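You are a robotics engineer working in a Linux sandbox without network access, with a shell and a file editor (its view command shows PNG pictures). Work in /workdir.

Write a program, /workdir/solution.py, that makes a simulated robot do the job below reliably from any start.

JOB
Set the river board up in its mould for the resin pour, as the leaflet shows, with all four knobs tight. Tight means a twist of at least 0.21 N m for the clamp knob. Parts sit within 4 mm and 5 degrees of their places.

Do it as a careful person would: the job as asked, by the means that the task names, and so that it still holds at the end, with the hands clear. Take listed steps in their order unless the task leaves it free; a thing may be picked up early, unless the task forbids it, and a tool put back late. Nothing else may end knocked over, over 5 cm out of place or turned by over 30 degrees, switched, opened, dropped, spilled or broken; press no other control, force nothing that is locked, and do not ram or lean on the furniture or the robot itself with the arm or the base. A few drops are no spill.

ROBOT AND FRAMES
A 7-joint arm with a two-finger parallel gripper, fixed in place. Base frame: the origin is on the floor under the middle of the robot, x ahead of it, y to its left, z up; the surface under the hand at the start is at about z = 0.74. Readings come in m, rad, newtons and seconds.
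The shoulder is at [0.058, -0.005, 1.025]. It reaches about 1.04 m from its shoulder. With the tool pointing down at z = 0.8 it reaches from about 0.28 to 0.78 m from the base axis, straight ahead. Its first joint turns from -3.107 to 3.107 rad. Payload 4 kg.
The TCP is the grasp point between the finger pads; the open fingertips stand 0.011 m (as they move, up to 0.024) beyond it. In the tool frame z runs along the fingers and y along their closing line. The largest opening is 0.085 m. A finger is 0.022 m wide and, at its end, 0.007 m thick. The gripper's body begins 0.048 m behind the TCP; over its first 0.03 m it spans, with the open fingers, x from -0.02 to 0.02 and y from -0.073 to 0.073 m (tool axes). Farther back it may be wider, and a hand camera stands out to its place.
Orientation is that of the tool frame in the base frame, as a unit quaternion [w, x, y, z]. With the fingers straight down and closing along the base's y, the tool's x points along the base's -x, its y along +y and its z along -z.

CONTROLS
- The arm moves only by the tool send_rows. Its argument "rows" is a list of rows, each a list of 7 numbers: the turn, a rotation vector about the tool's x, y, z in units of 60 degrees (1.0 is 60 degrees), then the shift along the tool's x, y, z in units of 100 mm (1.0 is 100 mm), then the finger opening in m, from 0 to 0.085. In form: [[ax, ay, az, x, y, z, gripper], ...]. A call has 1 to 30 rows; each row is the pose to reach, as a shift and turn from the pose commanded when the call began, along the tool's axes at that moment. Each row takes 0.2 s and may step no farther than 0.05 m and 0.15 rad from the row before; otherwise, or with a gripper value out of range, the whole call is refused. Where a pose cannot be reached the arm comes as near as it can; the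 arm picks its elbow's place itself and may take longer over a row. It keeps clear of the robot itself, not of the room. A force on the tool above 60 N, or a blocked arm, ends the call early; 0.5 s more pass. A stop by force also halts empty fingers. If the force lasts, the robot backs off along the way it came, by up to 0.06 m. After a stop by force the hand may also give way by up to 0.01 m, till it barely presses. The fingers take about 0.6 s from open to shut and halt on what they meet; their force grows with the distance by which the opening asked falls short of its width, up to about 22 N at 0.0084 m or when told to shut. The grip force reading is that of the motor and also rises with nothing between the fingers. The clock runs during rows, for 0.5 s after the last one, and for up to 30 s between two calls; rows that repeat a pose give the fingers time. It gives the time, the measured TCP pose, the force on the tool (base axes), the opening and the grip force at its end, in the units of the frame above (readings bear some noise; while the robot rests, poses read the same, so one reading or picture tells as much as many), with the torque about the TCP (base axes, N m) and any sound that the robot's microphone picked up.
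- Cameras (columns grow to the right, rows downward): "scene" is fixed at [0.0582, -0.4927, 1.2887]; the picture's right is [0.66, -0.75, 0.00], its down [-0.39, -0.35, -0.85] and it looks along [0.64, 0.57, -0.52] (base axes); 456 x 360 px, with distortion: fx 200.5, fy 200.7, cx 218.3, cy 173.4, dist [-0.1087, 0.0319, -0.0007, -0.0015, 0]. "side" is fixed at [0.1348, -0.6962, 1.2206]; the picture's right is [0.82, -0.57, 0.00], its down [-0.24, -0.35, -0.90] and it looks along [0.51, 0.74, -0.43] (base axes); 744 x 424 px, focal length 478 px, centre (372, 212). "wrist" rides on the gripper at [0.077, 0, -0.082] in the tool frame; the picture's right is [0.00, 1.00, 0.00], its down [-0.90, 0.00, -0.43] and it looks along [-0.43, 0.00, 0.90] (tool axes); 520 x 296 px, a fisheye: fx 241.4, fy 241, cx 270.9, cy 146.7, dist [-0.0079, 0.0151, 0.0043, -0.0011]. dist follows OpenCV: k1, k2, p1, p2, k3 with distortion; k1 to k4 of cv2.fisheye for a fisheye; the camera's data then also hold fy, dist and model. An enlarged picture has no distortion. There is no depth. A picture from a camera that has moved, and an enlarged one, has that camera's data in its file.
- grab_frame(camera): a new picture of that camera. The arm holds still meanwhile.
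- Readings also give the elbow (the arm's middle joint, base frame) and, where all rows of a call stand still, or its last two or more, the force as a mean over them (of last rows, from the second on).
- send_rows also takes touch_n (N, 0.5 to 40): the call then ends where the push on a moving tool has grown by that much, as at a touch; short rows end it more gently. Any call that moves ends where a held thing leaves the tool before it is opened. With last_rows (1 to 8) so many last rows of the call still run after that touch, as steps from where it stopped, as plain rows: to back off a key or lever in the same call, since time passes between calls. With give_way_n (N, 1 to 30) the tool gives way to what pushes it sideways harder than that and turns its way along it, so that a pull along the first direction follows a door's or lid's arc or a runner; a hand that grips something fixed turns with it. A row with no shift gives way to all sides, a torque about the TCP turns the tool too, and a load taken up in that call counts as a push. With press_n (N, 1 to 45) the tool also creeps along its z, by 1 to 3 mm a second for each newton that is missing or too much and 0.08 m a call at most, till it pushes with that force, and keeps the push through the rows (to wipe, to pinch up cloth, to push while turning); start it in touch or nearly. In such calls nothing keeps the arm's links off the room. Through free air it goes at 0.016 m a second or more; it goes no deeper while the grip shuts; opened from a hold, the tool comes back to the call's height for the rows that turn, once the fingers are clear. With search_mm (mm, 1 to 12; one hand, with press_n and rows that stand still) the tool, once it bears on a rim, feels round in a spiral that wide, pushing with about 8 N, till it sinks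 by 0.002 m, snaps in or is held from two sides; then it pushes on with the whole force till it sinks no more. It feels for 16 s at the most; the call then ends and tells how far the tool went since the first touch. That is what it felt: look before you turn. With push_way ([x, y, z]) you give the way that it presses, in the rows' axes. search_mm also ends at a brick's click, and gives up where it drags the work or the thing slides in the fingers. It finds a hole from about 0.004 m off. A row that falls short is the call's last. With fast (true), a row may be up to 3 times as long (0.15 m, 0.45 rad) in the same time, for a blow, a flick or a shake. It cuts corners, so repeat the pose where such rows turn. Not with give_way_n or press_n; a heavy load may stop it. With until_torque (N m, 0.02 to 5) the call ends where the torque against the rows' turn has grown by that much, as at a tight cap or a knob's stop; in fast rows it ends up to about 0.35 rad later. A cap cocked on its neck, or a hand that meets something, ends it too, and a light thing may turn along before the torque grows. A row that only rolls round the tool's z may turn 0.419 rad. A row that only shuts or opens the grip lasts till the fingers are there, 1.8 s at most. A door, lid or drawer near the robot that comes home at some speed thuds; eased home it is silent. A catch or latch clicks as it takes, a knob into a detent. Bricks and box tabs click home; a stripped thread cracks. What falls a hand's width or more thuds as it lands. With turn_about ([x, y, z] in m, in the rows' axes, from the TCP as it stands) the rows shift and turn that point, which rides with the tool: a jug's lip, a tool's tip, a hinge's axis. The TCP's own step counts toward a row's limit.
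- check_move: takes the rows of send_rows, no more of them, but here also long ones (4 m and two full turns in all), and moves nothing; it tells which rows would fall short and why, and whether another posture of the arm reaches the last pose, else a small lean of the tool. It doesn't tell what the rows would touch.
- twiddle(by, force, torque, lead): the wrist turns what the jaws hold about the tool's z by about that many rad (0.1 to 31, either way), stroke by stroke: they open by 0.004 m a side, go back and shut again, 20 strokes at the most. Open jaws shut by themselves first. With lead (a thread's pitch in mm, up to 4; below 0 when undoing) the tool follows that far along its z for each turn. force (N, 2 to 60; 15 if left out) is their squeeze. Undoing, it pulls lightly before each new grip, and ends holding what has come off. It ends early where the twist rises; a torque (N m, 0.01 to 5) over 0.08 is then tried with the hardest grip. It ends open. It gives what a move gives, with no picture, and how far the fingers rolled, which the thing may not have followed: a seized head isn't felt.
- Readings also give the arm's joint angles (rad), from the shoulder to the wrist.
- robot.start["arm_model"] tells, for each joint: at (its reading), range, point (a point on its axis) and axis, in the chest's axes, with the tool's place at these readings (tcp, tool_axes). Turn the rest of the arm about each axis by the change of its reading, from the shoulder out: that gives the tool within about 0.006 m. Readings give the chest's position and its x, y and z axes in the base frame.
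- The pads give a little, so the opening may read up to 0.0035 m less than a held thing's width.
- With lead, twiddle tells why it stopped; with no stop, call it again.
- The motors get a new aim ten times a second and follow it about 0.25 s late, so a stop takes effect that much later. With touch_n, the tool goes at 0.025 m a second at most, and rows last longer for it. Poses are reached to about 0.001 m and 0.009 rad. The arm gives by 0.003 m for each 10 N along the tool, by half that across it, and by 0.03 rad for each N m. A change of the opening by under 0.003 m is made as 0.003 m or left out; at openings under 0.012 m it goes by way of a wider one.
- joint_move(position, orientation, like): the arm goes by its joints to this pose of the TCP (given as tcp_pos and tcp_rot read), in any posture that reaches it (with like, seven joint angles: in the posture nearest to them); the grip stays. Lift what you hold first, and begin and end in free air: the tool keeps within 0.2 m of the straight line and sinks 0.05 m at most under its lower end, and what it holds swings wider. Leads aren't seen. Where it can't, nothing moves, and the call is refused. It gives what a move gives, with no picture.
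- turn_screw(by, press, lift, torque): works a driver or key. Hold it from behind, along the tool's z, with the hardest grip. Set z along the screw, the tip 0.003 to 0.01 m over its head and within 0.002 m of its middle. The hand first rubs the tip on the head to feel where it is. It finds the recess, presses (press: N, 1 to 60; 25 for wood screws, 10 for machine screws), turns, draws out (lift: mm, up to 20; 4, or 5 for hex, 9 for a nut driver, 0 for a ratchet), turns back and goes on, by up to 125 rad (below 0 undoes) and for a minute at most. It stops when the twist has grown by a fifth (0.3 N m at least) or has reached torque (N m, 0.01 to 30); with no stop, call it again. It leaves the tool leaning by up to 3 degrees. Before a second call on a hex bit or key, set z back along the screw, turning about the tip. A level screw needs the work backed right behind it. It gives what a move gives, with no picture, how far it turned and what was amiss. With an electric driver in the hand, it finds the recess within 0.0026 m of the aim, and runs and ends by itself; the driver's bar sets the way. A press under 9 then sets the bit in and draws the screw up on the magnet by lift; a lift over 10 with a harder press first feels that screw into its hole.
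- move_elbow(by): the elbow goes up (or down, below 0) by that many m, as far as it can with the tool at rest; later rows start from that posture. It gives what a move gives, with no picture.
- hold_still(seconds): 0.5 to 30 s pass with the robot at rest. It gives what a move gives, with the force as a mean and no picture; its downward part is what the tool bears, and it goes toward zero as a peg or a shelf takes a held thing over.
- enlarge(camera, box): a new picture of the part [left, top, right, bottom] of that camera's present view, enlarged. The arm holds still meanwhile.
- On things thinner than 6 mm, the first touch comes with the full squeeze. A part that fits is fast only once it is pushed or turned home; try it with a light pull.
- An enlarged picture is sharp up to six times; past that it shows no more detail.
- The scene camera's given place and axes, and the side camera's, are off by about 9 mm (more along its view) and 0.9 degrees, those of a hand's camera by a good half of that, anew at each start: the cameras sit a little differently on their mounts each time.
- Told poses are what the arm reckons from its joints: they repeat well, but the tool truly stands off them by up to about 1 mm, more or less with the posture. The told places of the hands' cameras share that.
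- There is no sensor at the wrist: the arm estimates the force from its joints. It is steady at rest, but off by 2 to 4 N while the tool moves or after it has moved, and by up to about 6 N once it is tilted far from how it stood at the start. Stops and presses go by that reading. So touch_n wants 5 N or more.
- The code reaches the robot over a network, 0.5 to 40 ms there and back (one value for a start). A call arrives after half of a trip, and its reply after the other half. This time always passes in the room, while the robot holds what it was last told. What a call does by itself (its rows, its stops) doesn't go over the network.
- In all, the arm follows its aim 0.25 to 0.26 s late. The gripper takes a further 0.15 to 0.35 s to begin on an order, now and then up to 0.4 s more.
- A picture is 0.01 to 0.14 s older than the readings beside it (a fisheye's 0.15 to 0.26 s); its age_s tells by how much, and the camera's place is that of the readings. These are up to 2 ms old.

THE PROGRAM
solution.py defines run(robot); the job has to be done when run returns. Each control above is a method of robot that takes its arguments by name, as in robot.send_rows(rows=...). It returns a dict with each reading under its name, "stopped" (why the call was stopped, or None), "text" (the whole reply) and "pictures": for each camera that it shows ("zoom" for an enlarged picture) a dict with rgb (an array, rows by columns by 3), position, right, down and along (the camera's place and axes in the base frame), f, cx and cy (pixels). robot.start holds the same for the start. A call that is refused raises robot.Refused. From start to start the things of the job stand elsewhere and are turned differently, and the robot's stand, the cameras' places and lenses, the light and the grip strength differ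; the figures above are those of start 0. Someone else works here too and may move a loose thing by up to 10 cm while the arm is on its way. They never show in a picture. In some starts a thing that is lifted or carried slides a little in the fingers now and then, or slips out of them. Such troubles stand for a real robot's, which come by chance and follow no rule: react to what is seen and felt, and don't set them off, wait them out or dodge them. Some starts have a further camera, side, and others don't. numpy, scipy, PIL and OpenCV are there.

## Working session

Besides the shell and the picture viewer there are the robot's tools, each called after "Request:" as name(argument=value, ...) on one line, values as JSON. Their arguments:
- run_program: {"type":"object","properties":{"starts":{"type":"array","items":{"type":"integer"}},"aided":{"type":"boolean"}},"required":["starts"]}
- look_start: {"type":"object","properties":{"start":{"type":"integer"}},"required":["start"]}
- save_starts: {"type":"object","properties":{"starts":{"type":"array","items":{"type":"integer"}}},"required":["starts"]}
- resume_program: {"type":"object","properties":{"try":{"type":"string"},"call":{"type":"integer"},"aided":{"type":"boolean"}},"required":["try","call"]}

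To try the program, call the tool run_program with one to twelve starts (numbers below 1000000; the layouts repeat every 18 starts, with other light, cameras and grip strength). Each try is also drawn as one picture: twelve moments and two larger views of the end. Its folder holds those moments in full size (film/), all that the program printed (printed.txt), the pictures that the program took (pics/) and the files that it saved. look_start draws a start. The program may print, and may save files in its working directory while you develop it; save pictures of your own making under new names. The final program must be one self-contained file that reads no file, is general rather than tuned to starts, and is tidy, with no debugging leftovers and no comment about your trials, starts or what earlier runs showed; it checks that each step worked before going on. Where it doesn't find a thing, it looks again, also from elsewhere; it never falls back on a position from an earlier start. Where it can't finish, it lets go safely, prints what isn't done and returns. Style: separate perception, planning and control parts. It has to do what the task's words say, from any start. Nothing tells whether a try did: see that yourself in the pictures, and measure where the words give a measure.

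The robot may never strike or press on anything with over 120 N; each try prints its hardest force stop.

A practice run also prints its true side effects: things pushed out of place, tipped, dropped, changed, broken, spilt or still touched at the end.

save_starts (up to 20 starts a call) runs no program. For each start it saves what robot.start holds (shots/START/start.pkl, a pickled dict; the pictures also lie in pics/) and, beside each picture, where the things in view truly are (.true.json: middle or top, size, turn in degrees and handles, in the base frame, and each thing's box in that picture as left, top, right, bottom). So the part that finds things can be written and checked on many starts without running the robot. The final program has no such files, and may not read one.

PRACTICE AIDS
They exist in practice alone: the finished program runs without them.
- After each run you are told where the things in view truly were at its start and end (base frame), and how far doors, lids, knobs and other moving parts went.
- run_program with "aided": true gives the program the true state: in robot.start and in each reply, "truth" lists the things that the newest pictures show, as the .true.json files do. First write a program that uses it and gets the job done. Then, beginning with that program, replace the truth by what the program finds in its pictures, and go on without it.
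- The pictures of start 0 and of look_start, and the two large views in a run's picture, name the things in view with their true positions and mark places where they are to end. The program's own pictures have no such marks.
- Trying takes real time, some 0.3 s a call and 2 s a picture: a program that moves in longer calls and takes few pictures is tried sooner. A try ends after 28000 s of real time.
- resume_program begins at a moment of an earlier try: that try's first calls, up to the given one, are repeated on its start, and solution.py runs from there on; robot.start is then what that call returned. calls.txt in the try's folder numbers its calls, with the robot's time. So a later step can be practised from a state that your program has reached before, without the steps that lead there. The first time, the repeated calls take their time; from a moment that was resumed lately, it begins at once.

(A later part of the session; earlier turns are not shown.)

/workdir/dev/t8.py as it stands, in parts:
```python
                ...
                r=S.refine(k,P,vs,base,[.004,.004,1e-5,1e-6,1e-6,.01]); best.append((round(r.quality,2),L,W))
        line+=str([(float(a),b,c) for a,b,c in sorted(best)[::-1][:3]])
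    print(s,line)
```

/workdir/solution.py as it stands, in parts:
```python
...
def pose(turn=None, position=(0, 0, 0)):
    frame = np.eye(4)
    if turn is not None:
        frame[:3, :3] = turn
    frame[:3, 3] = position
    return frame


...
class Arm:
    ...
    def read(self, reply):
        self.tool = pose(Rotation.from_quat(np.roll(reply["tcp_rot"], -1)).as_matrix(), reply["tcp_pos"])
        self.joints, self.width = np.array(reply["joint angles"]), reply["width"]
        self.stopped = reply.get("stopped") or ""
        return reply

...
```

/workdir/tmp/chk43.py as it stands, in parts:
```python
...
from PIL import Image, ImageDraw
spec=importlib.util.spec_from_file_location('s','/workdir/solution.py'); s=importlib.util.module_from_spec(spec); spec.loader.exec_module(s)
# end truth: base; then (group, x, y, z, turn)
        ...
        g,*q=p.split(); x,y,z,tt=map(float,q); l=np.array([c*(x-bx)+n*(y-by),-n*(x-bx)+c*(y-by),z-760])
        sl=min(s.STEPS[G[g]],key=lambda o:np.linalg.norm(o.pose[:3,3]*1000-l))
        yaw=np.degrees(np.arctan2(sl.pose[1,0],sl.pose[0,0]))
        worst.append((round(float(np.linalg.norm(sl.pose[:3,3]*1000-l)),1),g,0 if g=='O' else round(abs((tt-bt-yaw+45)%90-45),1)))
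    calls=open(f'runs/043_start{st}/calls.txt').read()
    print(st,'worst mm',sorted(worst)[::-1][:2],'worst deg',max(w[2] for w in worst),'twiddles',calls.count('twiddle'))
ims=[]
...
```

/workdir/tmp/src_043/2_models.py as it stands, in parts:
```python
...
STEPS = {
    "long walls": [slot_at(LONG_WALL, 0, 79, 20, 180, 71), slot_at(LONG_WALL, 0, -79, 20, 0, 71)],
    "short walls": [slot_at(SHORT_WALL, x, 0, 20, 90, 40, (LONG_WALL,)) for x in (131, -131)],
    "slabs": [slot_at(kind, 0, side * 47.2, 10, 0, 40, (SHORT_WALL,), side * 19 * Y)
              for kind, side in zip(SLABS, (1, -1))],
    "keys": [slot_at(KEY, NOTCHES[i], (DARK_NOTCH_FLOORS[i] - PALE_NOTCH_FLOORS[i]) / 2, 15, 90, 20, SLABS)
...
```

View /workdir/tmp/m.png

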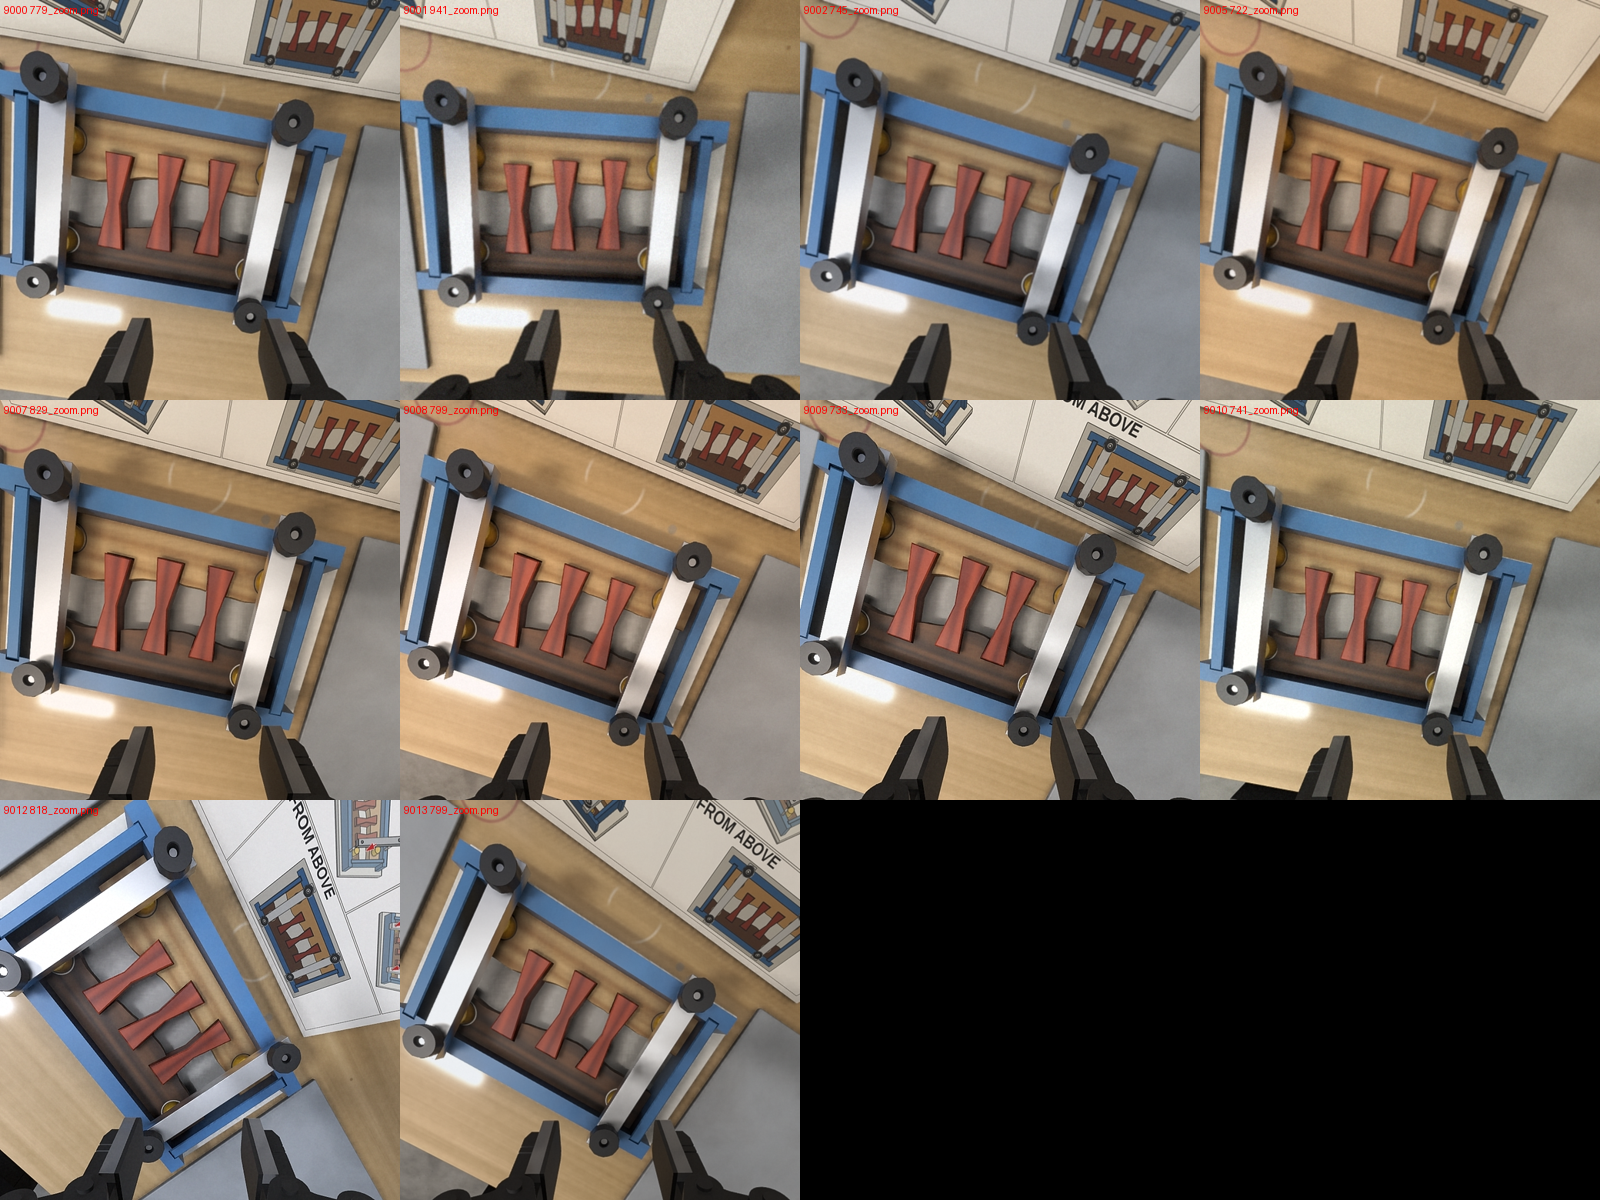

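```bash
cd /workdir && sed -n 75,160p src/2_models.py && python - <<'EOF'
import re
src=open('/workdir/tmp/chk43.py').read()
src=src[:src.index('ims=[]')]
src=src.replace("sl=min(","""
        def mid(o):
            pts=np.concatenate([np.asarray(q.outline) for q in o.kind.shape.solids]) if g in 'DP' else np.zeros((1,2))
            m=(pts.min(0)+pts.max(0))/2
            return (o.pose@np.array([m[0],m[1],0,1]))[:3]*1000
        sl=min(""").replace("o.pose[:3,3]*1000-l","mid(o)-l").replace("sl.pose[:3,3]*1000-l","mid(sl)-l").replace("[::-1][:2]","[::-1][:3]")
try: exec(src)
except Exception as e: print('ERR',e)
import importlib.util
spec=importlib.util.spec_from_file_location('s','/workdir/solution.py'); s=importlib.util.module_from_spec(spec); spec.loader.exec_module(s)
for o in s.STEPS['slabs']: print(o.kind.name, o.kind.shape.size, vars(o.kind.shape.solids[0]).keys())
EOF
```

```text
    xs, widths = np.array(bank, float).T
    outline = [(124, 0), (-124, 0)] + [point for point in bank if min(abs(point[0] - x) for x in NOTCHES) > 12]
    for x, floor in zip(NOTCHES, floors):
        left, right = np.interp((x - 10.5, x + 10.5), xs, widths)
        at = next(i for i, point in enumerate(outline) if i > 1 and point[0] > x)
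        outline[at:at] = [(x - 13 + (left - floor) / 8, left), (x - 13, floor),
                          (x + 13, floor), (x + 13 - (right - floor) / 8, right)]
    outline = [(x, side * (SLAB_BACK - width)) for x, width in outline][::side]
    rings = [(diameter, x, 0, 10) for diameter in (25.2, 28.6) for x in (-95, 95)]
    return Shape([prism(outline, 20)], colour, rings)


def holes(diameter, pitch, height):
    return [(diameter, x * pitch / 2, 0, z * height / 2) for x in (-1, 1) for z in (-1, 1)]


ALONG = (0, 20, -20, 40, -40, 60, -60)
BASE = Kind("base", Shape([block((-165, 165), (-100, 100), (-20, 0))]
                          + [Solid(circle(8, stud, 16), [(0, 0), (0, 70), (1, 71)]) for stud in STUDS],
                          WHITE, spacing=4), same=(np.eye(4), HALF_TURN["z"]))
TRAYS = [Kind("tray", Shape([prism(rectangle(330, width), 8)], GREY, spacing=4), same=ANY_WAY_ROUND)
         for width in (270, 260)]
LEAFLET = Kind("leaflet", Shape([prism(rectangle(420, 297), 4)], WHITE, spacing=6),
               rests=(np.array([0, np.cos(30 * DEG), np.sin(30 * DEG)]),))
LONG_WALL = Kind("long wall", Shape([prism([
    (-150, -9), (150, -9), (150, 9), (137.4, 9), (137.4, 4), (124.6, 4), (124.6, 9),
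    (-124.6, 9), (-124.6, 4), (-137.4, 4), (-137.4, 9), (-150, 9)], 40)], BLUE, holes(9, 190, 40)),
    2, (np.eye(4), HALF_TURN["y"]), (Z, Y, -Y), ALONG)
SHORT_WALL = Kind("short wall", Shape([prism(rectangle(148.8, 12), 40, 1)], BLUE), 2, ANY_WAY_ROUND, (Z, Y), ALONG)
PALE_SLAB = Kind("pale slab", slab(PALE_WOOD, 1, [
    (-124, 49.4), (-117, 50.4), (-100, 53.8), (-86, 54.2), (-74, 54.8), (-66, 53.8), (-58, 51.6), (-37.5, 47.8),
    (-24, 44), (-10.5, 42.4), (10.5, 40.7), (20, 41.2), (30, 40.9), (37.5, 41.7), (58, 42.5), (76, 43.9),
    (93, 42.1), (109, 43.1), (124, 43.1)], PALE_NOTCH_FLOORS), rests=(Z, -Z, -Y, Y), holds=(24, -24))
DARK_SLAB = Kind("dark slab", slab(DARK_WOOD, -1, [
    (-124, 44.6), (-117, 43.8), (-107, 42), (-91, 41), (-82, 39.2), (-75, 38.4), (-66, 39.4), (-59, 39.7),
    (-37.5, 42.9), (-30, 44.9), (-20, 46.5), (-10.5, 49.7), (10, 52.3), (25, 53.8), (32, 53.2), (37.5, 52.2),
    (58.5, 50.6), (67, 49), (76, 48), (88, 48.4), (101, 47.2), (111, 48.1), (118, 48.5), (124, 47.7)],
    DARK_NOTCH_FLOORS), rests=(Z, -Z, Y, -Y), holds=(24, -24))
KEY = Kind("key", Shape([prism([(-44, -12.2), (0, -6), (44, -12.2), (44, 12.2), (0, 6), (-44, 12.2)], 30, 0.8)],
                        RED, spacing=2), 3, ANY_WAY_ROUND, (Z, Y), (0, 15, -15, 30, -30))
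PAD = Kind("pad", Shape([prism(circle(23.7), 19.7)], YELLOW, spacing=2), 4,
           ROUND + tuple(turn @ HALF_TURN["x"] for turn in ROUND), (Z, X), is_round=True)
BAR = Kind("bar", Shape([prism(rectangle(191.4, 21.4), 15.6)], STEEL, holes(10, 158, 15.6)),
           2, ANY_WAY_ROUND, (Z, Y), ALONG[:5])
KNOB = Kind("knob", Shape([prism(circle(29.1), 14), Solid(circle(16), [(0, -13), (0, -7)])], (BLACK, BRASS),
                          [(10, 0, 0, 7), (8, 0, 0, -13)], spacing=2), 4, ROUND, (Z, X, -Z), is_round=True)
KIT = (LONG_WALL, PALE_SLAB, DARK_SLAB, BAR, SHORT_WALL, KEY, PAD, KNOB)


@dataclass(eq=False)
class Slot:
    """A part's place in the mould's frame."""
    kind: Kind
    pose: np.ndarray
    entry: float                     # how far above where it is set down the part meets what guides it
    guides: tuple                    # the kinds of part that guide its ends
    stroke: np.ndarray               # how far it is pushed or screwed after it has been set down


def slot_at(kind, x, y, z, yaw, entry, guides=(), stroke=0 * Z):
    return Slot(kind, spin(yaw * DEG * Z, np.array([x, y, z]) * MM), entry * MM, guides, stroke * MM)


SLABS = (PALE_SLAB, DARK_SLAB)
STEPS = {
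    "long walls": [slot_at(LONG_WALL, 0, 79, 20, 180, 71), slot_at(LONG_WALL, 0, -79, 20, 0, 71)],
    "short walls": [slot_at(SHORT_WALL, x, 0, 20, 90, 40, (LONG_WALL,)) for x in (131, -131)],
    "slabs": [slot_at(kind, 0, side * 47.2, 10, 0, 40, (SHORT_WALL,), side * 19 * Y)
              for kind, side in zip(SLABS, (1, -1))],
    "keys": [slot_at(KEY, NOTCHES[i], (DARK_NOTCH_FLOORS[i] - PALE_NOTCH_FLOORS[i]) / 2, 15, 90, 20, SLABS)
             for i in (1, 0, 2)],
    "pads": [slot_at(PAD, x, y, 30, 0, 20, SLABS) for y in (47.2, -47.2) for x in (95, -95)],
    "bars": [slot_at(BAR, x, 0, 48, 90, 31, (LONG_WALL,)) for x in (95, -95)],
    "knobs": [slot_at(KNOB, x, y, 69, 0, 6.5, (LONG_WALL,), -THREAD_LENGTH * Z) for x, y in STUDS],
}
long walls [('long wall', 0.0, 79.0, 20.0), ('long wall', 0.0, -79.0, 20.0)]
short walls [('short wall', 131.0, 0.0, 20.0), ('short wall', -131.0, 0.0, 20.0)]
slabs [('pale slab', 0.0, 47.2, 10.0), ('dark slab', 0.0, -47.2, 10.0)]
keys [('key', 0.0, 2.8, 15.0), ('key', -48.0, -3.3, 15.0), ('key', 48.0, 5.9, 15.0)]
pads [('pad', 95.0, 47.2, 30.0), ('pad', -95.0, 47.2, 30.0), ('pad', 95.0, -47.2, 30.0)]
bars [('bar', 95.0, 0.0, 48.0), ('bar', -95.0, 0.0, 48.0)]
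knobs [('knob', 95.0, 79.0, 69.0), ('knob', -95.0, 79.0, 69.0), ('knob', 95.0, -79.0, 69.0)]
9000 worst mm [(2.1, 'K', np.float64(1.0)), (1.8, 'K', np.float64(1.0)), (1.6, 'O', 0)] worst deg 1.0 twiddles 32
9001 worst mm [(3.0, 'K', np.float64(0.0)), (2.7, 'O', 0), (2.6, 'D', np.float64(1.0))] worst deg 1.0 twiddles 32
9002 worst mm [(3.0, 'O', 0), (2.7, 'O', 0), (2.4, 'K', np.float64(0.0))] worst deg 0.0 twiddles 32
9005 worst mm [(1.9, 'P', np.float64(0.0)), (1.7, 'O', 0), (1.5, 'O', 0)] worst deg 1.0 twiddles 32
9007 worst mm [(2.6, 'D', np.float64(0.0)), (2.3, 'O', 0), (2.2, 'O', 0)] worst deg 1.0 twiddles 38
9008 worst mm [(1.6, 'D', np.float64(0.0)), (1.3, 'O', 0), (1.2, 'K', np.float64(1.0))] worst deg 1.0 twiddles 32
9009 worst mm [(2.7, 'O', 0), (1.9, 'O', 0), (1.8, 'S', np.float64(0.0))] worst deg 1.0 twiddles 35
9010 worst mm [(3.0, 'O', 0), (1.7, 'D', np.float64(0.0)), (1.6, 'O', 0)] worst deg 1.0 twiddles 32
9012 worst mm [(2.1, 'K', np.float64(0.0)), (1.7, 'P', np.float64(0.0)), (1.6, 'O', 0)] worst deg 0.0 twiddles 38
9013 worst mm [(1.9, 'B', np.float64(0.0)), (1.7, 'O', 0), (1.7, 'L', np.float64(0.0))] worst deg 1.0 twiddles 32
pale slab [0.248  0.0548 0.02  ] dict_keys(['outline', 'insets', 'heights', 'sides', 'outward', 'middle', 'half'])
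dark slab [0.248  0.0538 0.02  ] dict_keys(['outline', 'insets', 'heights', 'sides', 'outward', 'middle', 'half'])
```

```bash
cd /workdir && head -32 solution.py && grep -n -i "trial\|earlier run\|layout\|debug\|todo\|truth\|pickle\|open(\|start [0-9]" solution.py; grep -n "print(" solution.py; grep -n "TIGHT_TWIST\b.*=\|FIRM_TWIST.*=" solution.py | head -3; grep -h Setback runs/043_start*/printed.txt | sort | uniq -c; grep -l Setback runs/043_start*/printed.txt | wc -l; cmp solution.py runs/043_start9013/solution.py && echo unchanged
```

```text
"""Sets the river board up in its mould, as the leaflet shows, and tightens the four knobs.

The parts of this file:
  geometry    poses and solid shapes
  models      the kit, the place of each part in the mould, and the robot's hand
  perception  finds the shapes in the hand camera's pictures and measures their poses
  planning    postures, grasps and clear paths
  control     moves of the arm, picking and placing
  job         the leaflet's steps, each checked before the next
"""
import collections
import contextlib
import functools
import itertools
from dataclasses import dataclass, replace

import cv2
import numpy as np
from scipy import fft, ndimage, spatial
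from scipy.spatial.transform import Rotation

# ======================================================================================
# Geometry
# ======================================================================================

MM = 0.001
DEG = np.pi / 180
X, Y, Z = np.eye(3)
ANY_COLOUR = (0, 0, 0), (99, 99, 99)


def unit(v):
1448:            trial = min(width + 2 * gap * MM, MAX_OPENING)
1450:            for back in (fingertip(trial) - fingertip(width), 0.015, 0.03, STANDOFF):
1452:                    clear = obstacles.clearance(hand(trial), tool @ shift(-back * Z), clear)
1454:                best, opening = clear, trial
2257:                print(f"Setback: {setback}.")
2281:            print(f"Setback: {setback}.")
2284:        print(f"Not done: {undone}." if undone else "The board is set up and its knobs are tight.")
1620:TIGHT_TWIST, FIRM_TWIST = 0.21, 0.3  # N m: what counts as tight, and what the knobs are turned to
      4 Setback: the bar jammed.
      2 Setback: the fingers didn't close on the knob.
      2 Setback: the key isn't where it was.
      2 Setback: the knob slipped out of the fingers.
      2 Setback: the pale slab slipped out of the fingers.
6
unchanged
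```

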